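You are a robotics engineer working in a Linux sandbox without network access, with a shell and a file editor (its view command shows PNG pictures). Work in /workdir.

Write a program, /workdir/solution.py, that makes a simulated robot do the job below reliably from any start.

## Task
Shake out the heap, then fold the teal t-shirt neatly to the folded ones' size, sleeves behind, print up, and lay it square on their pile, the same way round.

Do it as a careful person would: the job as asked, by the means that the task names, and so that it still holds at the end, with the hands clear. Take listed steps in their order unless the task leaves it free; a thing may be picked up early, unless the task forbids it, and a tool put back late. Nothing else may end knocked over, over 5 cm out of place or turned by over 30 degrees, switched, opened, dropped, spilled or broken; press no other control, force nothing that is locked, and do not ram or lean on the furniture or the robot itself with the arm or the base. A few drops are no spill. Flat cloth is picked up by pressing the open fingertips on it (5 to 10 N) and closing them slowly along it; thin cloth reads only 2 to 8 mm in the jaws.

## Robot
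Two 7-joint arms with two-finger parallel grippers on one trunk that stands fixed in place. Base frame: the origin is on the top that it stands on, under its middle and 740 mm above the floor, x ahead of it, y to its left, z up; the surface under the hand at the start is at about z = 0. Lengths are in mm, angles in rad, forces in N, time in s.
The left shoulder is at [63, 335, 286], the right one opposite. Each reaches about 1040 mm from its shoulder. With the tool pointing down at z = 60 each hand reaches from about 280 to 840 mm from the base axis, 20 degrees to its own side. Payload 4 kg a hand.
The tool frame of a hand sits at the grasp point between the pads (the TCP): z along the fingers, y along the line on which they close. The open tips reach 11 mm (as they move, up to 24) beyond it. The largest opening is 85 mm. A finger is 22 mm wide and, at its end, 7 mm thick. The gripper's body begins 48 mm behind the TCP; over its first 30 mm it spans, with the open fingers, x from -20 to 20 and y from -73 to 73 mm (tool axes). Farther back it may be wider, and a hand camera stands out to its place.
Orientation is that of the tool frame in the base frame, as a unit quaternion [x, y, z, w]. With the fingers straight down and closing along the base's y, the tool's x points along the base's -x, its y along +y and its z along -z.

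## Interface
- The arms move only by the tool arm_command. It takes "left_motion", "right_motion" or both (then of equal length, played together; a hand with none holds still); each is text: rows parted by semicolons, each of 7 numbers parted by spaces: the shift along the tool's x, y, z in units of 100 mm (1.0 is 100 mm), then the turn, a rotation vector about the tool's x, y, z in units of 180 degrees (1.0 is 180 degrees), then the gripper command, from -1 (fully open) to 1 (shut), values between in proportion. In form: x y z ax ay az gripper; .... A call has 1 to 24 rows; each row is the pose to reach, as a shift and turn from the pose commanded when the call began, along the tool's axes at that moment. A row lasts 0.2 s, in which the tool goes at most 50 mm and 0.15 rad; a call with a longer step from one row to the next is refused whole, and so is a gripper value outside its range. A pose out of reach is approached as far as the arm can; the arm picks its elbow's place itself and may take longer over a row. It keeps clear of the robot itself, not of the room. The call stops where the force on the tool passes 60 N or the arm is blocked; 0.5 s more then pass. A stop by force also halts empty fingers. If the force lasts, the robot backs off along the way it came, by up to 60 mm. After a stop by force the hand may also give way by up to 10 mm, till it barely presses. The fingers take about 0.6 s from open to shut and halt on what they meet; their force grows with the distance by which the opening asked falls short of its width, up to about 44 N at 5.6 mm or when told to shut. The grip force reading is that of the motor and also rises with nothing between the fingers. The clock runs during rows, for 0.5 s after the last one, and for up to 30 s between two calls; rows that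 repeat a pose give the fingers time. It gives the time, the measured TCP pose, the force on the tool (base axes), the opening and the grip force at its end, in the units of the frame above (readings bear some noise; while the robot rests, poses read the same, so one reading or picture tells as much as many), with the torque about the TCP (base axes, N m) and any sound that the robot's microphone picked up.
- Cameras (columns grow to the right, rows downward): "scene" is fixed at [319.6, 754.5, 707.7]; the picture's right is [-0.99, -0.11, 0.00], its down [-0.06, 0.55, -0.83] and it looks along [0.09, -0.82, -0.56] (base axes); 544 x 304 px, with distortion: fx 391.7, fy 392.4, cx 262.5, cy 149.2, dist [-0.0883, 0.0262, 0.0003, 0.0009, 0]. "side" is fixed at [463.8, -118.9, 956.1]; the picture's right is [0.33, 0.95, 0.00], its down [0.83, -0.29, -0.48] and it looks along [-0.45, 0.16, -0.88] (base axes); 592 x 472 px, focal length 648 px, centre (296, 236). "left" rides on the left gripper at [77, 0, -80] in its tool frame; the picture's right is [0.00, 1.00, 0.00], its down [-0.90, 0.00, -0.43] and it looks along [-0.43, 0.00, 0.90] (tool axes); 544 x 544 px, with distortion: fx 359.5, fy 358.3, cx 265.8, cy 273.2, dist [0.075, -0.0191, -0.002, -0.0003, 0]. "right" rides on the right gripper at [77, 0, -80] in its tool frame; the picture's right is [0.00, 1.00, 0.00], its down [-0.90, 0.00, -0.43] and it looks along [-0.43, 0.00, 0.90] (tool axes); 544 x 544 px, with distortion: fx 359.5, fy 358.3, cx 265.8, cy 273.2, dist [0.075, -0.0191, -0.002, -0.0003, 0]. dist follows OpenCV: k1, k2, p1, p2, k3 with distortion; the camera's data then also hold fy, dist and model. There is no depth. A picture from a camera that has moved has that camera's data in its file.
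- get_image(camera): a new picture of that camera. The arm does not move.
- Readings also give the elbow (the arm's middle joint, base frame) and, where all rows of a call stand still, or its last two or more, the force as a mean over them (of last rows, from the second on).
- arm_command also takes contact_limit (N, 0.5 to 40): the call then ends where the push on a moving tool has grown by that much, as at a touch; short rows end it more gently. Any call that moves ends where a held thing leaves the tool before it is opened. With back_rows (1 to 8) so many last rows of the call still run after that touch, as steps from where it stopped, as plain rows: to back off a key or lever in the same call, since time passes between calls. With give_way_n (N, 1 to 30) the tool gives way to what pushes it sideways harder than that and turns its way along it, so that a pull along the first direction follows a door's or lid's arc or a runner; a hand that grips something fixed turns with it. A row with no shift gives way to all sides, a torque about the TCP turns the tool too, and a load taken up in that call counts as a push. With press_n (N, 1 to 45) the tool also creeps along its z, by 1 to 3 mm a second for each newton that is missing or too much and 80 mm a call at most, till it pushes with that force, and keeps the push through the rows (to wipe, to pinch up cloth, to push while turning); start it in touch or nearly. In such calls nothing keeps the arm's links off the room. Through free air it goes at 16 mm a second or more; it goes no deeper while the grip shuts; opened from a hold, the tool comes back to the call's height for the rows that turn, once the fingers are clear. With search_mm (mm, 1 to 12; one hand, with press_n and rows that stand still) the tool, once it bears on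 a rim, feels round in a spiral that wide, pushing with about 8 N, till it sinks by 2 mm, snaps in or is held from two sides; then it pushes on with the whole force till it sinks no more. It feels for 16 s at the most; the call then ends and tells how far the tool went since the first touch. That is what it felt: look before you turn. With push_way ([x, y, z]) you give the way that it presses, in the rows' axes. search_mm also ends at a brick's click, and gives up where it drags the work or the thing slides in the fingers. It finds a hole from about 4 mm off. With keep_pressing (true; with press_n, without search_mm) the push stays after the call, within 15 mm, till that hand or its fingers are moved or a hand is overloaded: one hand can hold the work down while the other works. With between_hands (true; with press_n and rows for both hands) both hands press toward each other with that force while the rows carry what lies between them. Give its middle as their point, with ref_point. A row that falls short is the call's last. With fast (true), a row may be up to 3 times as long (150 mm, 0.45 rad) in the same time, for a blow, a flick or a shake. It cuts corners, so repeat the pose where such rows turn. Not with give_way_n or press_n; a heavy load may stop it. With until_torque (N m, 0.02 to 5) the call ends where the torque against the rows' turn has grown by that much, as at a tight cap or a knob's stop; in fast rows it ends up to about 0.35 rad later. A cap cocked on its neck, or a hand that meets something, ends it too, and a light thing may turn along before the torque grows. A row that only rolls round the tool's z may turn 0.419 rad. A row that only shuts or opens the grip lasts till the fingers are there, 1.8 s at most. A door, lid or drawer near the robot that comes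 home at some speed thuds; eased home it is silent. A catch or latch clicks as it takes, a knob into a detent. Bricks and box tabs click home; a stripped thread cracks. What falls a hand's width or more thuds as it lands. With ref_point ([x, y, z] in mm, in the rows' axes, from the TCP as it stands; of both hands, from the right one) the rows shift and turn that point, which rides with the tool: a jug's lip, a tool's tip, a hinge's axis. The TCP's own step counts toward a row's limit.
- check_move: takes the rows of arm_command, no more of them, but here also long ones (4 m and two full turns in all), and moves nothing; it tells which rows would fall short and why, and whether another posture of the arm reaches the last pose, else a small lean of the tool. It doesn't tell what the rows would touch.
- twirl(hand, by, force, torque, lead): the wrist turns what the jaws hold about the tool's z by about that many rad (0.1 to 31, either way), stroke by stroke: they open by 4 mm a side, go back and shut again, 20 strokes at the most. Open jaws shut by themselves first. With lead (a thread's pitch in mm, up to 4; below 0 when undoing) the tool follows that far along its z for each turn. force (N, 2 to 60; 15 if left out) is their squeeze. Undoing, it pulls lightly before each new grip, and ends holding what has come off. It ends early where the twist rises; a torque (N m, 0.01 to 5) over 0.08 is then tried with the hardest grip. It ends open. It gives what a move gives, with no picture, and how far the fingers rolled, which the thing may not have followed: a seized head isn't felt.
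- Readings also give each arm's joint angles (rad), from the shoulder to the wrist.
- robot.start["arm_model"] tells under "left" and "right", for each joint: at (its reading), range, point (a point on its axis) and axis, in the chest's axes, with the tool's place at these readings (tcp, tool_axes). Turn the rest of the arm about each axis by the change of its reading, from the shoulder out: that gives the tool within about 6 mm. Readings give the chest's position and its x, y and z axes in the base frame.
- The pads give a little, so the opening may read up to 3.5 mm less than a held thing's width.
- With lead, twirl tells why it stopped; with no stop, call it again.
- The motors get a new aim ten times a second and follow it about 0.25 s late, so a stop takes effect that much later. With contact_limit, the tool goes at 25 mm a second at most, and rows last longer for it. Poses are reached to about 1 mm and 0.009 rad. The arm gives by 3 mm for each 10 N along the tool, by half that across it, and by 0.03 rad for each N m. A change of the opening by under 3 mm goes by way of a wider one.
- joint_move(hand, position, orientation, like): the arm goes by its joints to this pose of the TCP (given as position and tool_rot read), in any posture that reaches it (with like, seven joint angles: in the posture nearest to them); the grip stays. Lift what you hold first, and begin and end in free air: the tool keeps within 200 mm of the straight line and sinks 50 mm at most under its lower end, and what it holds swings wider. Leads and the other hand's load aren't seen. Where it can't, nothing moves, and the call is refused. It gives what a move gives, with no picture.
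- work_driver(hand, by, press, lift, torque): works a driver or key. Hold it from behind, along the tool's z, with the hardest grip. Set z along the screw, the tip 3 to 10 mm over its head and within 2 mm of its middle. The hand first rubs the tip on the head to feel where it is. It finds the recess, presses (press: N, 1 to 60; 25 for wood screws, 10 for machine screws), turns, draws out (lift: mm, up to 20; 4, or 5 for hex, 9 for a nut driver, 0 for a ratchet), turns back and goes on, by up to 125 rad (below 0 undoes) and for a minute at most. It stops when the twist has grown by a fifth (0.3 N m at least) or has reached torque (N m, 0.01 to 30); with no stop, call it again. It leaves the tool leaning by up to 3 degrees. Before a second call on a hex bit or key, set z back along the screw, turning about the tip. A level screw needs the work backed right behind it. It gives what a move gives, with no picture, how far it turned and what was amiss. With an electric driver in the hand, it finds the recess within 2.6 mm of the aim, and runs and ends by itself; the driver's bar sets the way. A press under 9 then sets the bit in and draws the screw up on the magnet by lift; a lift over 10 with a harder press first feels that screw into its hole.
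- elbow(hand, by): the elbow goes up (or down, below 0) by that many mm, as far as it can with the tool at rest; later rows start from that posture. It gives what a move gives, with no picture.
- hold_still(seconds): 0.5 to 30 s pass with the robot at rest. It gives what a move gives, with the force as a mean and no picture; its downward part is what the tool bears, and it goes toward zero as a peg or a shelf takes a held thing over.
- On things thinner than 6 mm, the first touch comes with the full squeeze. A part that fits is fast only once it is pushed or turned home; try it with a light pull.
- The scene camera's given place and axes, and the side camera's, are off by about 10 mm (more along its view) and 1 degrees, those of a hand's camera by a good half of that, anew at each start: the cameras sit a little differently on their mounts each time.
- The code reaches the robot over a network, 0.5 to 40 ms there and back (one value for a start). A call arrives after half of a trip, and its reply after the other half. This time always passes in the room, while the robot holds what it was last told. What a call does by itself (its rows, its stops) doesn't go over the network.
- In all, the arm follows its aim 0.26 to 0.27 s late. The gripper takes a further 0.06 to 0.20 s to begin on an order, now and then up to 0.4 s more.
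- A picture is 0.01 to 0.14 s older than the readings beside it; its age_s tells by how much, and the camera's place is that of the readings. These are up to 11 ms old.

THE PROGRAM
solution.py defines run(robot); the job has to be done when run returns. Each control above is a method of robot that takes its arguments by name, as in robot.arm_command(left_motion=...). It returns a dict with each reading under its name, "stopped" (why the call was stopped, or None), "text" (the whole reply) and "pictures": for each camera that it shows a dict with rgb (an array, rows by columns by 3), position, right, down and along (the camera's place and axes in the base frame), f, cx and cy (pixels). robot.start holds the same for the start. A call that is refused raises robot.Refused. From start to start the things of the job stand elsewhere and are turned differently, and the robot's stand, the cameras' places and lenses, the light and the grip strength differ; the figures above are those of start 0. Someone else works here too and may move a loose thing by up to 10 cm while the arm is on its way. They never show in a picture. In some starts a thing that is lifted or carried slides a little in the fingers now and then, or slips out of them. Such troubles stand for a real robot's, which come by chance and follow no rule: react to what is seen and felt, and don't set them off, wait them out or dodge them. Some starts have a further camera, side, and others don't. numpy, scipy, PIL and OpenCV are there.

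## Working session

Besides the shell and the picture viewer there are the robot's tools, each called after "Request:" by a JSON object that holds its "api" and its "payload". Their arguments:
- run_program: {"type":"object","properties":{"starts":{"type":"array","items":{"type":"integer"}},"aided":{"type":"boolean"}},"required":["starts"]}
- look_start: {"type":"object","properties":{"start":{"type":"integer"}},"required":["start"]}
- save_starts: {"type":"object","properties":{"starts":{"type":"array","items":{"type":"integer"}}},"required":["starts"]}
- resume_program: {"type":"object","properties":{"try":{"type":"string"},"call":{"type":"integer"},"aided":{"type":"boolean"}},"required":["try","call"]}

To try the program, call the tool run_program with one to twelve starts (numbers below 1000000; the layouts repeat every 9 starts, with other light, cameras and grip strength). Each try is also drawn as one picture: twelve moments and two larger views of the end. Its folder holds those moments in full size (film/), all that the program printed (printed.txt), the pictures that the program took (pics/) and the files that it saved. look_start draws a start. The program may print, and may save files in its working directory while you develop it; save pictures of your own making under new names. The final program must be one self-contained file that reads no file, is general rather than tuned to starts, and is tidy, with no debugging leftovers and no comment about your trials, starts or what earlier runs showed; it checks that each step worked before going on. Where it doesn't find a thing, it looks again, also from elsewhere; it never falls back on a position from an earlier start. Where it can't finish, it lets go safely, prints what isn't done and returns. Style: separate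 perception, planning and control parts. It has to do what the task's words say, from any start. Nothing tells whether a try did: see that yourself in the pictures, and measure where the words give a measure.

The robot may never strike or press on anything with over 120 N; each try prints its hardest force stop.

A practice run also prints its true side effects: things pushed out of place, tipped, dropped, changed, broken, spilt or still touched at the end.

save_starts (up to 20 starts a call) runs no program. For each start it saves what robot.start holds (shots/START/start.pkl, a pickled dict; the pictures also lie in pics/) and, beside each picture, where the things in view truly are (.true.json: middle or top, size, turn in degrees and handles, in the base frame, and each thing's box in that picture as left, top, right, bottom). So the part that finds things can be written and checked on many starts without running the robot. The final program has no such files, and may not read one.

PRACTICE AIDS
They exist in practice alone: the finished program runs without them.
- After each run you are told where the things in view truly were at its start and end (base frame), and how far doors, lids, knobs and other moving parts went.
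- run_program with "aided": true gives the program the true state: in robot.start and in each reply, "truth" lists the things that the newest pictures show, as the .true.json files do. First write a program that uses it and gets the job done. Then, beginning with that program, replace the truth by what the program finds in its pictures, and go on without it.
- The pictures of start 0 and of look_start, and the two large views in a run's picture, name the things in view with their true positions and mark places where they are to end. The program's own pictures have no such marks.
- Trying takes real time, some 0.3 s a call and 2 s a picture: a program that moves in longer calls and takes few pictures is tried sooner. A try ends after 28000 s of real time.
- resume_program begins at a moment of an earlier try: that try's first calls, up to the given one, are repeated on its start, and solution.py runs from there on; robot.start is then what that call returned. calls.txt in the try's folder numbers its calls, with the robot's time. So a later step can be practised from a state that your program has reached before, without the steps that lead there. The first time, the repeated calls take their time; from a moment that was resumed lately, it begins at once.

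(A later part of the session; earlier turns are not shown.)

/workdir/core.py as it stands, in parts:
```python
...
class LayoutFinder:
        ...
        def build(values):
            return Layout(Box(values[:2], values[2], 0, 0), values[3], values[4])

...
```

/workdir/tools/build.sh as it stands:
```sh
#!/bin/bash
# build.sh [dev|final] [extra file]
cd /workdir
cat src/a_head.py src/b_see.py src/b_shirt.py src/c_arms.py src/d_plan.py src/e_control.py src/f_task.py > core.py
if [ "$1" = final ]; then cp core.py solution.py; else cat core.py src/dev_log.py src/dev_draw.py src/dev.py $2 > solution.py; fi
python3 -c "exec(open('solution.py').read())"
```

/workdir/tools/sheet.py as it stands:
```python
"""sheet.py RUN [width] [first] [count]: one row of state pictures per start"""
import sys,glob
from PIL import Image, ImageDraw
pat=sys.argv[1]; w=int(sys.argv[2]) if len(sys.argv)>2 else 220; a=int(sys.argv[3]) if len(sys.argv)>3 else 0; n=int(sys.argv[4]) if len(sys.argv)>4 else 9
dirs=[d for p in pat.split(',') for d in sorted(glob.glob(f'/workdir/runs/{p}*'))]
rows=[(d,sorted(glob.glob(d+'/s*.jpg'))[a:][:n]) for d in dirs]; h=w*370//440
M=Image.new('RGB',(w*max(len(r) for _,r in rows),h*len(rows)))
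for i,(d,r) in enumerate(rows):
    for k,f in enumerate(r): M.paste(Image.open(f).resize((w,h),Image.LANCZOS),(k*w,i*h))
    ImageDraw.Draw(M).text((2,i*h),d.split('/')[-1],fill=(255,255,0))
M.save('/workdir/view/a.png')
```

Request:
{"api": "run_program", "payload": {"starts": [0,1,2,3,4,5,6,7,8,9,12,13], "aided": true}}

```text
start 0: the program ran to its end; ended at 270 s after 98 calls; force stops 0; side effects: none; picture: runs/011_start0/film.png
truly, at the start (base frame, mm): teal t-shirt middle [204.0, 22.0, 32.0], its own corners (two of the hem, then the upper outer ends) [[200.0, 101.0, 1.0], [209.0, 29.0, 1.0], [106.0, -27.0, 1.0], [281.0, 77.0, 1.0]], the middle of its top edge [182.0, -62.0, 5.0], 20% lying open; shirt basket middle [361.0, -305.0, 25.0], turned 178.0 degrees
truly, at the end (base frame, mm): teal t-shirt middle [510.0, 145.0, 6.0], its own corners (two of the hem, then the upper outer ends) [[313.0, 313.0, 2.0], [326.0, 0.0, 2.0], [596.0, -98.0, 12.0], [610.0, 366.0, 8.0]], the middle of its top edge [534.0, 153.0, 8.0], 75% lying open; shirt basket middle [361.0, -305.0, 25.0], turned 178.0 degrees
Not done: the shirt could not be spread out

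start 1: the program ran to its end; ended at 153 s after 56 calls; force stops 0; side effects: none; picture: runs/011_start1/film.png
truly, at the start (base frame, mm): teal t-shirt middle [204.0, 22.0, 32.0], its own corners (two of the hem, then the upper outer ends) [[200.0, 101.0, 1.0], [209.0, 29.0, 1.0], [106.0, -27.0, 1.0], [281.0, 77.0, 1.0]], the middle of its top edge [182.0, -62.0, 5.0], 20% lying open; shirt basket middle [394.0, -295.0, 25.0], turned -169.0 degrees; folded yellow t-shirt middle [203.0, 530.0, 31.0], turned -80.0 degrees
truly, at the end (base frame, mm): teal t-shirt middle [521.0, 195.0, 6.0], its own corners (two of the hem, then the upper outer ends) [[339.0, 45.0, 5.0], [329.0, 352.0, 7.0], [554.0, 429.0, 10.0], [622.0, -41.0, 15.0]], the middle of its top edge [504.0, 178.0, 6.0], 70% lying open; shirt basket middle [394.0, -295.0, 25.0], turned -169.0 degrees; charm leaflet middle [629.0, 225.0, 843.0], turned -90.0 degrees
Not done: stopped in row 6 (right hand): the arm was blocked (upper arm on something outside); the commanded pose is now the measured one

start 2: the program ran to its end; ended at 166 s after 78 calls; force stops 0; side effects: none; picture: runs/011_start2/film.png
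truly, at the start (base frame, mm): teal t-shirt middle [204.0, 22.0, 32.0], its own corners (two of the hem, then the upper outer ends) [[200.0, 101.0, 1.0], [209.0, 29.0, 1.0], [106.0, -27.0, 1.0], [281.0, 77.0, 1.0]], the middle of its top edge [182.0, -62.0, 5.0], 20% lying open; shirt basket middle [372.0, -285.0, 25.0], turned 166.0 degrees
truly, at the end (base frame, mm): teal t-shirt middle [525.0, 161.0, 8.0], its own corners (two of the hem, then the upper outer ends) [[600.0, -108.0, 2.0], [493.0, 118.0, 1.0], [583.0, 397.0, 13.0], [425.0, 50.0, 1.0]], the middle of its top edge [439.0, 276.0, 2.0], 58% lying open; shirt basket middle [372.0, -285.0, 25.0], turned 166.0 degrees
Not done: the shirt could not be spread out

start 3: the program ran to its end; ended at 153 s after 55 calls; force stops 0; side effects: none; picture: runs/011_start3/film.png
truly, at the start (base frame, mm): teal t-shirt middle [186.0, 28.0, 32.0], its own corners (two of the hem, then the upper outer ends) [[190.0, -51.0, 1.0], [181.0, 21.0, 1.0], [284.0, 77.0, 1.0], [109.0, -27.0, 1.0]], the middle of its top edge [208.0, 112.0, 5.0], 20% lying open; shirt basket middle [342.0, -280.0, 25.0], turned 168.0 degrees
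truly, at the end (base frame, mm): teal t-shirt middle [174.0, 93.0, 21.0], its own corners (two of the hem, then the upper outer ends) [[178.0, -23.0, 1.0], [167.0, 247.0, 4.0], [172.0, 296.0, 1.0], [144.0, -61.0, 37.0]], the middle of its top edge [106.0, 76.0, 2.0], 29% lying open; shirt basket middle [342.0, -280.0, 25.0], turned 168.0 degrees
Not done: stopped in row 3 (right hand): the arm was blocked (upper arm on something outside); the commanded pose is now the measured one

start 4: the program ran to its end; ended at 219 s after 79 calls; force stops 0; side effects: none; picture: runs/011_start4/film.png
truly, at the start (base frame, mm): teal t-shirt middle [186.0, 28.0, 32.0], its own corners (two of the hem, then the upper outer ends) [[190.0, -51.0, 1.0], [181.0, 21.0, 1.0], [284.0, 78.0, 1.0], [109.0, -27.0, 1.0]], the middle of its top edge [208.0, 112.0, 5.0], 20% lying open; shirt basket middle [344.0, -294.0, 25.0], turned 173.0 degrees
truly, at the end (base frame, mm): teal t-shirt middle [437.0, 92.0, 4.0], its own corners (two of the hem, then the upper outer ends) [[593.0, -56.0, 10.0], [604.0, 250.0, 19.0], [321.0, 332.0, 6.0], [361.0, -69.0, 1.0]], the middle of its top edge [245.0, 91.0, 2.0], 86% lying open; shirt basket middle [344.0, -294.0, 25.0], turned 173.0 degrees; folded yellow t-shirt middle [143.0, 522.0, 31.0], turned -75.0 degrees; folded pink t-shirt middle [142.0, 531.0, 10.0], turned -77.0 degrees
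Not done: the shirt could not be spread out

start 5: the program ran to its end; ended at 192 s after 69 calls; force stops 0; side effects: none; picture: runs/011_start5/film.png
truly, at the start (base frame, mm): teal t-shirt middle [186.0, 28.0, 32.0], its own corners (two of the hem, then the upper outer ends) [[190.0, -51.0, 1.0], [181.0, 21.0, 1.0], [284.0, 78.0, 1.0], [109.0, -27.0, 1.0]], the middle of its top edge [208.0, 112.0, 5.0], 20% lying open; shirt basket middle [379.0, -313.0, 25.0], turned -176.0 degrees
truly, at the end (base frame, mm): teal t-shirt middle [444.0, 105.0, 5.0], its own corners (two of the hem, then the upper outer ends) [[629.0, -70.0, 23.0], [371.0, -120.0, 2.0], [186.0, 122.0, 10.0], [632.0, 262.0, 10.0]], the middle of its top edge [388.0, 277.0, 2.0], 86% lying open; shirt basket middle [379.0, -313.0, 25.0], turned -176.0 degrees
Not done: stopped in row 6 (right hand): the arm was blocked (upper arm on something outside); the commanded pose is now the measured one

start 6: the program ran to its end; ended at 160 s after 72 calls; force stops 0; side effects: shirt is still touched; picture: runs/011_start6/film.png
truly, at the start (base frame, mm): teal t-shirt middle [204.0, 22.0, 32.0], its own corners (two of the hem, then the upper outer ends) [[200.0, 101.0, 1.0], [209.0, 29.0, 1.0], [106.0, -27.0, 1.0], [281.0, 77.0, 1.0]], the middle of its top edge [182.0, -62.0, 5.0], 20% lying open; shirt basket middle [338.0, -311.0, 25.0], turned 179.0 degrees
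truly, at the end (base frame, mm): teal t-shirt middle [535.0, 146.0, 12.0], its own corners (two of the hem, then the upper outer ends) [[429.0, 124.0, 14.0], [610.0, -111.0, 2.0], [389.0, 32.0, 77.0], [564.0, 358.0, 40.0]], the middle of its top edge [431.0, 232.0, 4.0], 51% lying open; shirt basket middle [338.0, -311.0, 25.0], turned 179.0 degrees
Not done: the shirt could not be spread out

start 7: the program ran to its end; ended at 262 s after 93 calls; force stops 0; side effects: none; picture: runs/011_start7/film.png
truly, at the start (base frame, mm): teal t-shirt middle [186.0, 28.0, 32.0], its own corners (two of the hem, then the upper outer ends) [[190.0, -51.0, 1.0], [181.0, 21.0, 1.0], [284.0, 77.0, 1.0], [109.0, -27.0, 1.0]], the middle of its top edge [208.0, 112.0, 5.0], 20% lying open; shirt basket middle [374.0, -313.0, 25.0], turned -177.0 degrees; folded yellow t-shirt middle [159.0, 522.0, 31.0], turned -83.0 degrees
truly, at the end (base frame, mm): teal t-shirt middle [449.0, 121.0, 6.0], its own corners (two of the hem, then the upper outer ends) [[593.0, -38.0, 4.0], [598.0, 264.0, 6.0], [377.0, 307.0, 1.0], [328.0, -109.0, 9.0]], the middle of its top edge [260.0, 138.0, 2.0], 81% lying open; shirt basket middle [374.0, -313.0, 25.0], turned -177.0 degrees
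Not done: the shirt could not be spread out

start 8: the program ran to its end; ended at 255 s after 85 calls; force stops 0; side effects: none; picture: runs/011_start8/film.png
truly, at the start (base frame, mm): teal t-shirt middle [204.0, 22.0, 32.0], its own corners (two of the hem, then the upper outer ends) [[200.0, 101.0, 1.0], [209.0, 29.0, 1.0], [106.0, -27.0, 1.0], [281.0, 77.0, 1.0]], the middle of its top edge [182.0, -62.0, 5.0], 20% lying open; shirt basket middle [337.0, -283.0, 25.0], turned 173.0 degrees
truly, at the end (base frame, mm): teal t-shirt middle [563.0, 155.0, 11.0], its own corners (two of the hem, then the upper outer ends) [[576.0, 191.0, 37.0], [618.0, 20.0, 13.0], [605.0, -83.0, 4.0], [478.0, 341.0, 1.0]], the middle of its top edge [465.0, 93.0, 2.0], 42% lying open; shirt basket middle [337.0, -283.0, 25.0], turned 173.0 degrees
Not done: the shirt could not be spread out

start 9: the program ran to its end; ended at 239 s after 88 calls; force stops 0; side effects: none; picture: runs/011_start9/film.png
truly, at the start (base frame, mm): teal t-shirt middle [204.0, 22.0, 32.0], its own corners (two of the hem, then the upper outer ends) [[200.0, 101.0, 1.0], [209.0, 29.0, 1.0], [106.0, -27.0, 1.0], [281.0, 77.0, 1.0]], the middle of its top edge [182.0, -62.0, 5.0], 20% lying open; shirt basket middle [361.0, -305.0, 25.0], turned 178.0 degrees
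truly, at the end (base frame, mm): teal t-shirt middle [527.0, 135.0, 6.0], its own corners (two of the hem, then the upper outer ends) [[330.0, -14.0, 2.0], [380.0, 275.0, 2.0], [608.0, 375.0, 11.0], [606.0, -104.0, 2.0]], the middle of its top edge [524.0, 143.0, 6.0], 69% lying open; shirt basket middle [360.0, -313.0, 25.0], turned 179.0 degrees
Not done: the shirt could not be spread out

start 12: the program ran to its end; ended at 226 s after 84 calls; force stops 0; side effects: none; picture: runs/011_start12/film.png
truly, at the start (base frame, mm): teal t-shirt middle [186.0, 28.0, 32.0], its own corners (two of the hem, then the upper outer ends) [[190.0, -51.0, 1.0], [181.0, 21.0, 1.0], [284.0, 78.0, 1.0], [109.0, -27.0, 1.0]], the middle of its top edge [208.0, 112.0, 5.0], 20% lying open; shirt basket middle [342.0, -279.0, 25.0], turned 168.0 degrees
truly, at the end (base frame, mm): teal t-shirt middle [445.0, 118.0, 5.0], its own corners (two of the hem, then the upper outer ends) [[611.0, 242.0, 11.0], [598.0, -44.0, 13.0], [313.0, -103.0, 1.0], [387.0, 332.0, 3.0]], the middle of its top edge [248.0, 138.0, 2.0], 83% lying open; shirt basket middle [342.0, -279.0, 25.0], turned 168.0 degrees; folded yellow t-shirt middle [128.0, 533.0, 31.0], turned -70.0 degrees; folded pink t-shirt middle [126.0, 538.0, 10.0], turned -73.0 degrees
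Not done: the shirt could not be spread out

start 13: the program ran to its end; ended at 247 s after 92 calls; force stops 0; side effects: none; picture: runs/011_start13/film.png
truly, at the start (base frame, mm): teal t-shirt middle [186.0, 28.0, 32.0], its own corners (two of the hem, then the upper outer ends) [[190.0, -51.0, 1.0], [181.0, 21.0, 1.0], [284.0, 77.0, 1.0], [109.0, -27.0, 1.0]], the middle of its top edge [208.0, 112.0, 5.0], 20% lying open; shirt basket middle [344.0, -294.0, 25.0], turned 173.0 degrees
truly, at the end (base frame, mm): teal t-shirt middle [445.0, 108.0, 6.0], its own corners (two of the hem, then the upper outer ends) [[584.0, 257.0, 14.0], [601.0, -39.0, 5.0], [367.0, -103.0, 6.0], [320.0, 310.0, 3.0]], the middle of its top edge [246.0, 102.0, 3.0], 82% lying open; shirt basket middle [344.0, -294.0, 25.0], turned 173.0 degrees
Not done: the shirt could not be spread out
```

```bash
cd /workdir
python3 tools/sheet.py 011_start0,011_start1,011_start2,011_start3 280 0 7; for s in 0 1 3; do echo == $s; cut -c1-250 runs/011_start$s/log.txt; done
```

```text
== 0
  28   box [170.5, 536.1] 20.5 217.3 179.4
  28   box [172.5, 531.3] 21.5 219.3 178.2
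  35 LOOK 1 t30 cov 0.20 m 0.58 fl 0 views 2 open 0.2 top 111.0 elR [168.3, -299.4, 689.3] elL [152.3, 251.6, 689.5]
  74  pinch  True 7s ('l', [93, -37, 28, -244, 11, -23], 1.6, 6.8)
 244 LOOK 2 t55 cov 0.36 m 0.68 fl 0 views 1 open 0.4 top 57.0 elR [172.8, -298.1, 689.8] elL [135.9, 361.4, 695.6]
 363  pinch corners True 14s ('l', [432, 391, 28, -165, 0, 0], 3.1, 4.7) ('r', [419, 4, 31, -256, 0, 0], 4.4, 6.1)
 417   play ['contact_limit'] stopped in row 4 (right hand): the force on the tool changed by as much as was asked; the commanded pose now lies on the row's line, as far along as the tool got | stopped in row 4 (right hand): the force on the tool cha
 423   stretch 388 -> 426 [3.1, 4.4] [-1.2, 1.1, 0.5]
 565 LOOK 3 t88 cov 0.72 m 0.96 fl 0 views 1 open 0.7 top 34.0 elR [172.8, -307.0, 691.7] elL [101.9, 344.5, 704.5]
 647  pinch hem True 14s ('l', [338, 214, 26, -178, 0, 0], 2.0, 6.0) ('r', [349, -69, 26, -177, 0, 0], 1.7, 6.6)
 679   play ['contact_limit'] stopped in row 3 (left hand): the force on the tool changed by as much as was asked; the commanded pose now lies on the row's line, as far along as the tool got | stopped in row 3 (left hand): the force on the tool chang
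 683   stretch 283 -> 318 [2.0, 1.7] [-0.2, 1.9, -0.2]
 778 LOOK 4 t121 cov 0.89 m 0.94 fl 3752 views 1 open 0.9 top 27.0 elR [179.4, -310.7, 691.3] elL [102.1, 342.4, 703.9]
 928  pinch hem-sleeve True 13s ('l', [614, -42, 29, -142, -8, -6], 4.2, 6.5) ('r', [299, -84, 28, -205, 0, -1], 2.1, 7.1)
 984   play ['contact_limit'] stopped in row 4 (right hand): the force on the tool changed by as much as was asked; the commanded pose now lies on the row's line, as far along as the tool got | stopped in row 4 (right hand): the force on the tool cha
 989   stretch 317 -> 360 [2.9, 2.1] [0.1, 2.0, -0.8]
1087 LOOK 5 t155 cov 0.88 m 0.92 fl 3040 views 1 open 0.9 top 29.0 elR [171.9, -302.2, 690.8] elL [101.7, 340.8, 703.9]
1227  pinch sleeve-sleeve True 21s ('l', [620, -19, 28, -304, -6, -8], 3.1, 6.6) ('r', [208, 89, 27, -284, 0, 0], 2.9, 7.1)
1279   play ['contact_limit'] stopped in row 4 (left hand): the force on the tool changed by as much as was asked; the commanded pose now lies on the row's line, as far along as the tool got | stopped in row 4 (left hand): the force on the tool chang
1286   stretch 427 -> 472 [3.1, 3.2] [-0.1, 2.4, -0.6]
1379 LOOK 6 t197 cov 0.92 m 0.95 fl 3040 views 3 open 0.9 top 26.0 elR [156.4, -222.6, 683.4] elL [162.1, 398.6, 692.1]
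1454  pinch hem True 18s ('l', [291, 284, 27, -180, 10, 0], 2.0, 6.6) ('r', [292, -4, 26, -179, 0, 0], 1.8, 6.8)
1478   play ['contact_limit'] stopped in row 3 (left hand): the force on the tool changed by as much as was asked; the commanded pose now lies on the row's line, as far along as the tool got | stopped in row 3 (left hand): the force on the tool chang
1481   stretch 293 -> 318 [2.0, 1.8] [-0.1, 2.1, 0.4]
1538 LOOK 7 t234 cov 0.88 m 0.94 fl 0 views 1 open 0.8 top 22.0 elR [158.7, -224.2, 684.3] elL [133.9, 363.3, 699.4]
1621  pinch sleeve-sleeve True 19s ('l', [330, 303, 27, -152, 0, 0], 2.4, 5.5) ('r', [333, -121, 26, -198, 0, 0], 2.6, 5.1)
1646   play ['contact_limit'] stopped in row 4 (left hand): the force on the tool changed by as much as was asked; the commanded pose now lies on the row's line, as far along as the tool got | stopped in row 4 (left hand): the force on the tool chang
1649   stretch 429 -> 469 [2.4, 2.6] [-0.8, 2.0, -1.1]
1703 TROUBLE Trouble('the shirt could not be spread out')
1703 END 269.8 mount [2.2, 4.2, 10.1, -0.2, 0.1, 0.3] {'name': 'teal t-shirt', 'centre': [437.0, 109.0, 5.0], 'corners': [[318.0, 303.0, 4.0], [334.0, -132.0, 11.0], [628.0, -40.0, 11.0], [630.0, 267.0, 12.0]], 'top_z': 22.0, 'own_corners': [[598.0, 
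== 1
  27   box [200.3, 531.8] 10.6 218.1 178.0
  27   box [201.2, 526.8] 11.9 218.4 175.8
  27   box [200.9, 529.1] 11.7 216.2 179.1
  34 LOOK 1 t29 cov 0.20 m 0.57 fl 0 views 2 open 0.2 top 111.0 elR [173.5, -302.9, 690.8] elL [153.2, 248.3, 687.4]
  89  pinch  True 8s ('l', [102, -35, 28, -245, 11, -24], 1.7, 7.6)
 354 LOOK 2 t56 cov 0.32 m 0.62 fl 0 views 1 open 0.3 top 48.0 elR [170.3, -302.9, 688.9] elL [137.5, 358.3, 700.4]
 428  pinch corners True 10s ('l', [441, 397, 31, -185, 0, 0], 2.1, 6.4) ('r', [421, -1, 26, -267, 0, 0], 3.3, 6.1)
 502   play ['contact_limit'] stopped in row 6 (left hand): the force on the tool changed by as much as was asked; the commanded pose now lies on the row's line, as far along as the tool got | stopped in row 6 (left hand): the force on the tool chang
 509   stretch 400 -> 476 [2.1, 3.3] [0.6, 1.3, 0.2]
 592   play [] None | the right upper arm leant on something, up to 53 N | hardest press of base, trunk or arm so far: 50 N
 613   play [] None | hardest press of base, trunk or arm so far: 50 N
 619   play [] None | hardest press of base, trunk or arm so far: 50 N
 621   play ['fast'] None | hardest press of base, trunk or arm so far: 50 N
 621   ELBOW [184.7, -336.7, 686.9] [420.4, -229.0, 198.3, -179.9, -0.1, 0.1, 30.0]
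 624 LOOK 3 t86 cov 0.69 m 0.94 fl 0 views 1 open 0.7 top 28.0 elR [184.7, -336.7, 686.9] elL [104.9, 342.1, 703.3]
 627   play ['fast'] None | hardest press of base, trunk or arm so far: 50 N
 629   play [] None | hardest press of base, trunk or arm so far: 50 N
 752   play ['press_n'] None | hardest press of base, trunk or arm so far: 50 N
 752  pinch hem True 18s ('l', [347, 238, 27, -176, 0, 0], 5.1, 6.8) ('r', [361, -43, 26, -176, 0, -1], 1.1, 6.2)
 788   play [] None | hardest press of base, trunk or arm so far: 50 N
 788 TROUBLE Trouble('the cloth slipped out of the jaws')
 817   play [] None | hardest press of base, trunk or arm so far: 50 N
 834   play [] None | hardest press of base, trunk or arm so far: 50 N
 840   play [] None | hardest press of base, trunk or arm so far: 50 N
 841   play ['fast'] None | hardest press of base, trunk or arm so far: 50 N
 843 LOOK 4 t112 cov 0.28 m 0.58 fl 0 views 1 open 0.3 top 77.0 elR [181.3, -325.6, 690.9] elL [107.5, 345.7, 704.6]
 848   play ['fast'] None | hardest press of base, trunk or arm so far: 50 N
 857   play [] None | hardest press of base, trunk or arm so far: 50 N
1054   play ['press_n'] None | hardest press of base, trunk or arm so far: 50 N
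1054  pinch corners True 18s ('l', [318, 246, 30, -120, 0, 0], 5.3, 6.5) ('r', [336, -32, 26, -258, 0, 0], 1.6, 7.5)
1086   play [] None | hardest press of base, trunk or arm so far: 50 N
1139   play ['contact_limit'] stopped in row 13 (left hand): the force on the tool changed by as much as was asked; the commanded pose now lies on the row's line, as far along as the tool got | hardest press of base, trunk or arm so far: 50 N | stopp
1144   play [] None | hardest press of base, trunk or arm so far: 50 N
1144   stretch 288 -> 504 [2.6, 1.6] [0.6, 1.9, -1.0]
1167   play ['fast'] None | hardest press of base, trunk or arm so far: 50 N
1207   play [] None | hardest press of base, trunk or arm so far: 50 N
1218   play [] None | hardest press of base, trunk or arm so far: 50 N
1223   play [] None | hardest press of base, trunk or arm so far: 50 N
1226   play ['fast'] stopped in row 6 (right hand): the arm was blocked (upper arm on something outside); the commanded pose is now the measured one | the right upper arm leant on something, up to 34 N | hardest press of base, trunk or arm so far: 50
1226   ELBOW [205.2, -365.4, 680.5] [420.9, -215.7, 197.3, -179.7, -0.3, 0.5, 30.0]
1226 TROUBLE Trouble('stopped in row 6 (right hand): the arm was blocked (upper arm on something outside); the commanded pose is now the measured one')
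1226 END 152.9 mount [1.3, 4.6, -3.0, -0.3, -0.3, -0.1] {'name': 'teal t-shirt', 'centre': [378.0, 116.0, 20.0], 'corners': [[300.0, 253.0, 4.0], [329.0, -43.0, 9.0], [435.0, -27.0, 25.0], [418.0, 263.0, 32.0]], 'top_z': 77.0, 'own_corners': [[353.0,
== 3
  30   box [127.2, 532.3] 21.3 216.5 179.2
  30   box [128.3, 528.6] 20.9 218.0 178.0
  35 LOOK 1 t29 cov 0.20 m 0.56 fl 0 views 1 open 0.2 top 111.0 elR [171.7, -301.1, 690.9] elL [80.0, 334.3, 705.1]
  94  pinch  True 9s ('l', [282, 76, 27, -270, 0, 0], 1.9, 6.3)
 255 LOOK 2 t56 cov 0.31 m 0.55 fl 544 views 1 open 0.3 top 45.0 elR [178.2, -299.7, 691.6] elL [127.0, 355.1, 699.7]
 414  pinch corners True 19s ('l', [435, 402, 28, -198, 0, 0], 5.4, 6.8) ('r', [372, -7, 30, -210, 0, 0], 6.5, 6.3)
 470   play ['contact_limit'] stopped in row 4 (right hand): the force on the tool changed by as much as was asked; the commanded pose now lies on the row's line, as far along as the tool got | stopped in row 4 (right hand): the force on the tool cha
 476   stretch 416 -> 464 [3.1, 3.3] [0.4, 2.4, -1.4]
 581 LOOK 3 t93 cov 0.65 m 0.95 fl 3276 views 1 open 0.7 top 39.0 elR [170.6, -289.3, 692.9] elL [93.4, 341.3, 703.0]
 671  pinch hem-sleeve True 12s ('l', [323, 50, 26, -238, -1, 0], 1.2, 7.3) ('r', [583, -121, 28, -172, 0, -1], 2.2, 6.8)
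 704   play [] stopped in row 10 (left hand): the held thing left the tool; the commanded pose is now the measured one | stopped in row 10 (left hand): the held thing left the tool; the commanded pose is now the measured one
 704 TROUBLE Trouble('stopped in row 10 (left hand): the held thing left the tool; the commanded pose is now the measured one')
 755 LOOK 4 t114 cov 0.38 m 0.68 fl 636 views 1 open 0.4 top 88.0 elR [171.0, -284.2, 688.2] elL [93.6, 340.6, 702.9]
 923  pinch corners True 16s ('l', [634, 90, 28, -238, -6, 9], 2.1, 6.3) ('r', [341, -44, 28, -294, 0, 0], 5.4, 6.6)
 993   play ['contact_limit'] stopped in row 7 (left hand): the force on the tool changed by as much as was asked; the commanded pose now lies on the row's line, as far along as the tool got | stopped in row 7 (left hand): the force on the tool chang
1000   stretch 323 -> 431 [2.1, 3.2] [0.3, 1.7, 0.0]
1053   play [] stopped in row 8 (right hand): the arm was blocked (upper arm on something outside); the commanded pose is now the measured one | the right upper arm leant on something, up to 69 N | hardest press of base, trunk or arm so far: 65 N | s
1053   ELBOW [110.1, -391.6, 697.6] [164.8, -96.0, 450.0, -228.6, -1.2, 1.4, 0.0]
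1053 TROUBLE Trouble('stopped in row 8 (right hand): the arm was blocked (upper arm on something outside); the commanded pose is now the measured one')
1100   play [] the left hand fell short | left hand out of reach, approached as far as the arm can: row 7 (row 7: joint 4 at its end (1 is at the shoulder); short by 43.0 mm and 0.0 rad) | the right upper arm leant on something, up to 28 N | 
1115   play [] None | hardest press of base, trunk or arm so far: 65 N | stops so far: 1
1121   play [] None | hardest press of base, trunk or arm so far: 65 N | stops so far: 1
1121   ELBOW [75.9, -347.6, 705.7] [163.5, -95.1, 236.5, -228.8, -1.5, 1.4, 30.0]
1123   play ['fast'] stopped in row 3 (right hand): the arm was blocked (upper arm on something outside); the commanded pose is now the measured one | the right upper arm leant on something, up to 53 N | hardest press of base, trunk or arm so far: 65
1123   ELBOW [135.2, -375.0, 696.1] [290.8, -161.1, 220.5, -204.4, -1.5, 1.7, 30.0]
1123 TROUBLE Trouble('stopped in row 3 (right hand): the arm was blocked (upper arm on something outside); the commanded pose is now the measured one')
1123 END 152.6 mount [2.1, 2.7, 1.5, -0.3, 0.4, -0.1] {'name': 'teal t-shirt', 'centre': [468.0, -48.0, 18.0], 'corners': [[324.0, -33.0, 18.0], [420.0, -172.0, 12.0], [650.0, 89.0, 2.0], [583.0, 111.0, 1.0]], 'top_z': 88.0, 'own_corners': [[423.0, -
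```

View /workdir/view/a.png

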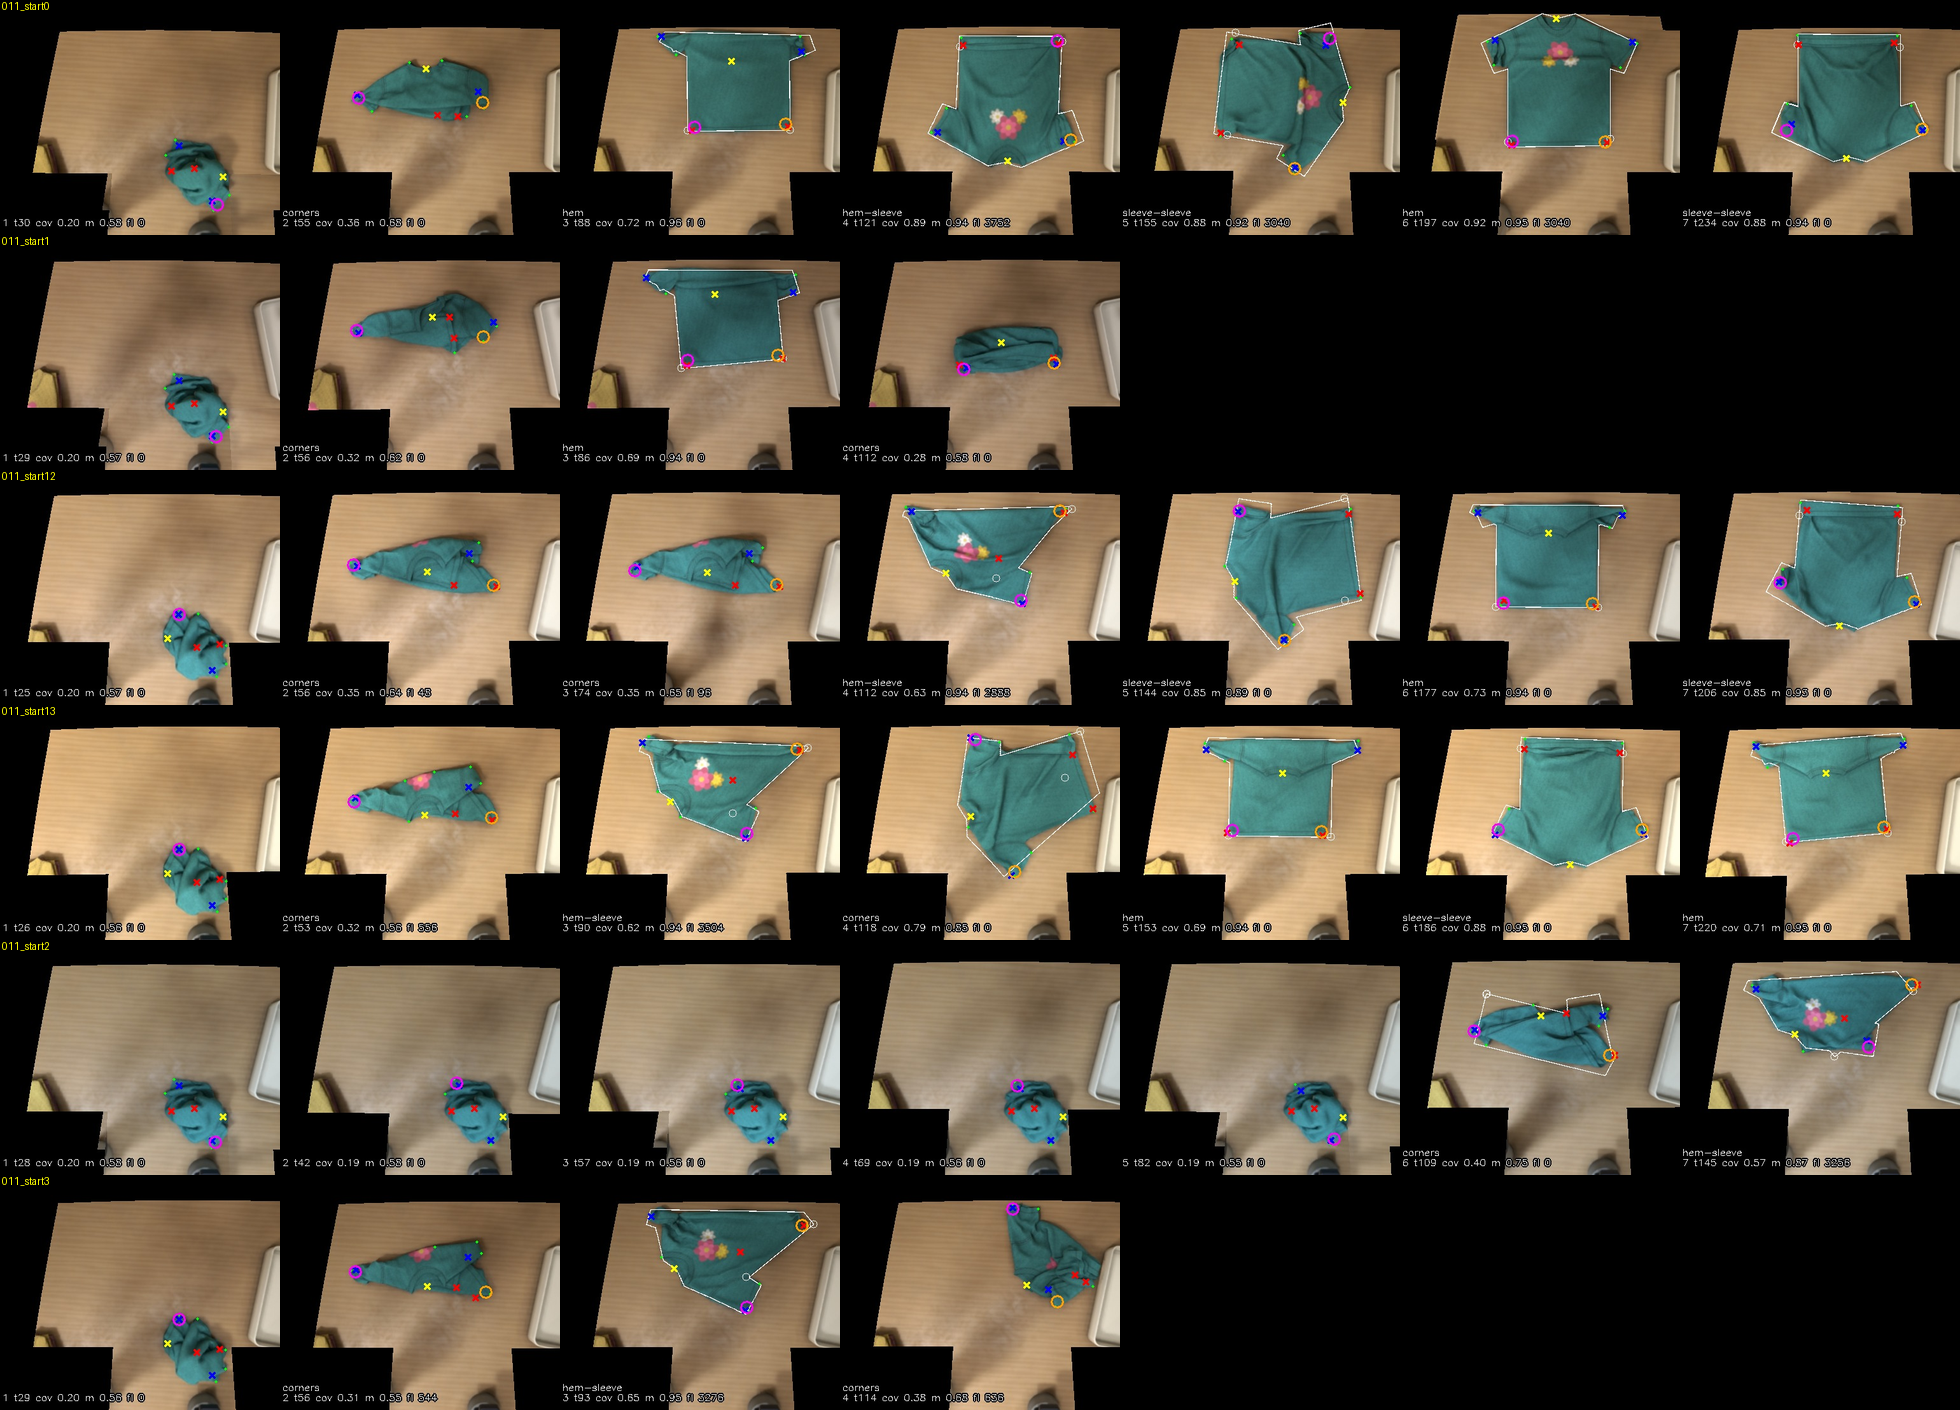

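```bash
cd /workdir; ls; wc -l src/*; cat src/a_head.py src/b_see.py
```

```text
core.py
exp1.py
exp2.py
pics
runs
shots
solution.py
src
start0
tools
view
   41 src/a_head.py
  147 src/b_see.py
  171 src/b_shirt.py
  161 src/c_arms.py
  251 src/d_plan.py
   60 src/dev.py
   19 src/dev_draw.py
    6 src/dev_log.py
  128 src/e_control.py
  201 src/f_task.py
 1185 total
"""Shake out the teal t-shirt, fold it like the folded ones and lay it on their pile.

Lengths are in mm and angles in degrees, in the robot's base frame. A hand's pose is the
vector [x, y, z, yaw, lean_x, lean_y, opening]: at yaw -180 the jaws close along y and the hand
camera is on the far side; the lean tells which way and how far the wrist tips from upright.
"""
import itertools
from dataclasses import dataclass

import cv2
import numpy as np
from scipy import ndimage, optimize
from scipy.spatial.transform import Rotation

HANDS = ("left", "right")


class Trouble(Exception):
    """A step did not work as planned."""


def heading(angle):
    return np.array([np.cos(np.radians(angle)), np.sin(np.radians(angle))])


def bearing(vector):
    return float(np.degrees(np.arctan2(vector[1], vector[0])))


def wrap(angle, period=360):
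    return (angle + period / 2) % period - period / 2


def across(vector):
    return np.array([-vector[1], vector[0]])


def distance(a, b):
    return float(np.linalg.norm(np.subtract(a, b)))


# ------------------------------------------------------------------ perception: pictures

CELL = 2.0
MAP_ORIGIN = np.array([-100.0, -440.0])
MAP_POINTS = MAP_ORIGIN + CELL * np.moveaxis(np.indices((420, 600)), 0, -1)
MOUNT_SPREAD = np.array([3, 3, 7, 0.006, 0.006, 0.006])


class View:
    """A picture of the hand camera; mount corrects the camera's place and turn on the hand."""

    def __init__(self, picture, mount=(0,) * 6):
        axes = np.array([picture["right"], picture["down"], picture["along"]], float).T
        self.position = picture["position"] + axes @ mount[:3]
        self.axes = axes @ Rotation.from_rotvec(mount[3:]).as_matrix()
        self.focal = np.array([picture["f"], picture.get("fy", picture["f"])])
        self.middle = np.array([picture["cx"], picture["cy"]])
        self.distortion = np.array(picture.get("dist", np.zeros(5)), float)
        self.rgb = picture["rgb"]

    def slopes(self, points, z):
        local = (np.insert(np.asarray(points, float), 2, z, axis=-1) - self.position) @ self.axes
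        return np.clip(local[..., :2] / np.maximum(local[..., 2:], 1), -1.2, 1.2)

    def pixels(self, points, z):
        x, y = np.moveaxis(self.slopes(points, z), -1, 0)
        k1, k2, p1, p2, k3 = self.distortion
        r2 = x * x + y * y
        radial = 1 + r2 * (k1 + r2 * (k2 + r2 * k3))
        bent = np.stack([x * radial + 2 * p1 * x * y + p2 * (r2 + 2 * x * x),
                         y * radial + 2 * p2 * x * y + p1 * (r2 + 2 * y * y)], -1)
        return bent * self.focal + self.middle

    def on_plane(self, pixel, z):
        slopes = cv2.undistortPoints((np.reshape(pixel, (1, 1, 2)) - self.middle) / self.focal,
                                     np.eye(3), self.distortion)
        ray = self.axes @ np.r_[slopes.ravel(), 1]
        return (self.position + ray * (z - self.position[2]) / ray[2])[:2]

    def sees(self, points, z):
        """Which points are in the picture and not where the open fingers show."""
        pixels, slopes = self.pixels(points, z), self.slopes(points, z)
        inside = ((pixels > 2) & (pixels < np.array(self.rgb.shape[1::-1]) - 3)).all(-1)
        return inside & ((slopes[..., 1] < 0.12) | (np.abs(slopes[..., 0]) < 0.3)) & (slopes[..., 1] < 0.65)

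    def top_view(self, z):
        """The colours on the plane at height z as a map, and which of its cells were seen."""
        pixels = self.pixels(MAP_POINTS, z).astype(np.float32)
        smooth = cv2.GaussianBlur(self.rgb.astype(np.float32), (0, 0), 0.6)
        return cv2.remap(smooth, pixels, None, cv2.INTER_LINEAR), self.sees(MAP_POINTS, z)


def is_teal(colours):
    red, green, blue = np.moveaxis(colours.astype(np.float32), -1, 0)
    return (green > 1.22 * red + 4) & (blue < 1.5 * green)


def is_pink(colours):
    red, green, blue = np.moveaxis(colours.astype(np.float32), -1, 0)
    return (red > 1.25 * green + 10) & (blue > 0.88 * green)


def largest_part(mask):
    labels, count = ndimage.label(mask)
    if not count:
        return mask
    return ndimage.binary_fill_holes(labels == 1 + np.bincount(labels.ravel())[1:].argmax())


def flower_pixel(view):
    """The middle of the print's round pink flower in the picture, or None."""
    pink = ndimage.binary_fill_holes(is_pink(cv2.GaussianBlur(view.rgb, (0, 0), 1)))
    pixels = np.argwhere(largest_part(ndimage.binary_opening(pink, iterations=5)))[:, ::-1]
    if len(pixels) < 400:
        return None
    small, large = np.linalg.eigvalsh(np.cov(pixels.T))
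    return pixels.mean(0) if small > 0.5 * large else None


def calibrate(pictures):
    """The camera's mount and the flower's place, from pictures of the pile taken all round."""
    sightings = [(picture, flower_pixel(View(picture))) for picture in pictures]
    sightings = [(picture, pixel) for picture, pixel in sightings if pixel is not None]
    if len(sightings) < 3:
        return None

    def errors(guess):
        mount, flower = guess[:6] * MOUNT_SPREAD, guess[6:]
        misses = [View(picture, mount).pixels(flower[:2], flower[2]) - pixel for picture, pixel in sightings]
        return np.r_[np.ravel(misses) / 0.5, guess[:6]]

    first = View(sightings[0][0]).on_plane(sightings[0][1], 0)
    found = optimize.least_squares(errors, np.r_[np.zeros(6), first, 0])
    return (found.x[:6] * MOUNT_SPREAD, found.x[6:]) if found.cost < 25 else None


@dataclass
class Box:
    """A rectangle on the table; length runs along its angle."""
    centre: np.ndarray
    angle: float
    length: float
    width: float

    def point(self, along, aside=0):
        return self.centre + along * heading(self.angle) + aside * heading(self.angle + 90)

    def local(self, points):
        return (points - self.centre) @ np.array([heading(self.angle), heading(self.angle + 90)]).T


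def fit_box(mask, rough_angle):
    """The box of a folded shirt, squared by its two long sides."""
    points = MAP_POINTS[mask]
    box = Box(points.mean(0), rough_angle, 0, 0)
    for _ in range(4):
        along, aside = box.local(points).T
        low, high = np.percentile(along, [0.3, 99.7])
        levels = np.linspace(low, high, 21)[3:-4]
        sides = np.array([np.percentile(aside[np.abs(along - level) < 4], [0.5, 99.5]) for level in levels])
        slope, _ = np.polyfit(levels, sides.mean(1), 1)
        box = Box(box.point((low + high) / 2, np.median(sides.mean(1))), box.angle + np.degrees(np.arctan(slope)),
                  high - low + CELL, np.median(np.diff(sides)) + CELL)
    return box


def find_pile(view, top):
    """The top folded shirt as a box whose angle points to the neck, or None."""
    pixel = flower_pixel(view)
    if pixel is None:
        return None
    flower = view.on_plane(pixel, top)
    colours, seen = view.top_view(top)
    red, green, blue = np.moveaxis(np.log(colours + 8), -1, 0)
    tint = cv2.GaussianBlur(np.dstack([red - green, blue - green]), (0, 0), 0.7)
    radius = np.linalg.norm(MAP_POINTS - flower, axis=-1)
    cloth = np.median(tint[seen & (radius > 45) & (radius < 80)], axis=0)
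    table = np.median(tint[seen & (radius > 180) & (radius < 260)], axis=0)
    like_cloth = np.linalg.norm(tint - cloth, axis=-1) < 0.55 * distance(cloth, table)
    mask = largest_part(ndimage.binary_opening(like_cloth & seen | (radius < 70), iterations=2))
    if (ndimage.binary_dilation(mask, iterations=2) & ~seen).any():
        return None
    _, _, angle = cv2.minAreaRect(MAP_POINTS[mask][:, :2].astype(np.float32))
    to_neck = bearing(MAP_POINTS[mask].mean(0) - flower)
    return fit_box(mask, to_neck + wrap(angle - to_neck, 90))
```

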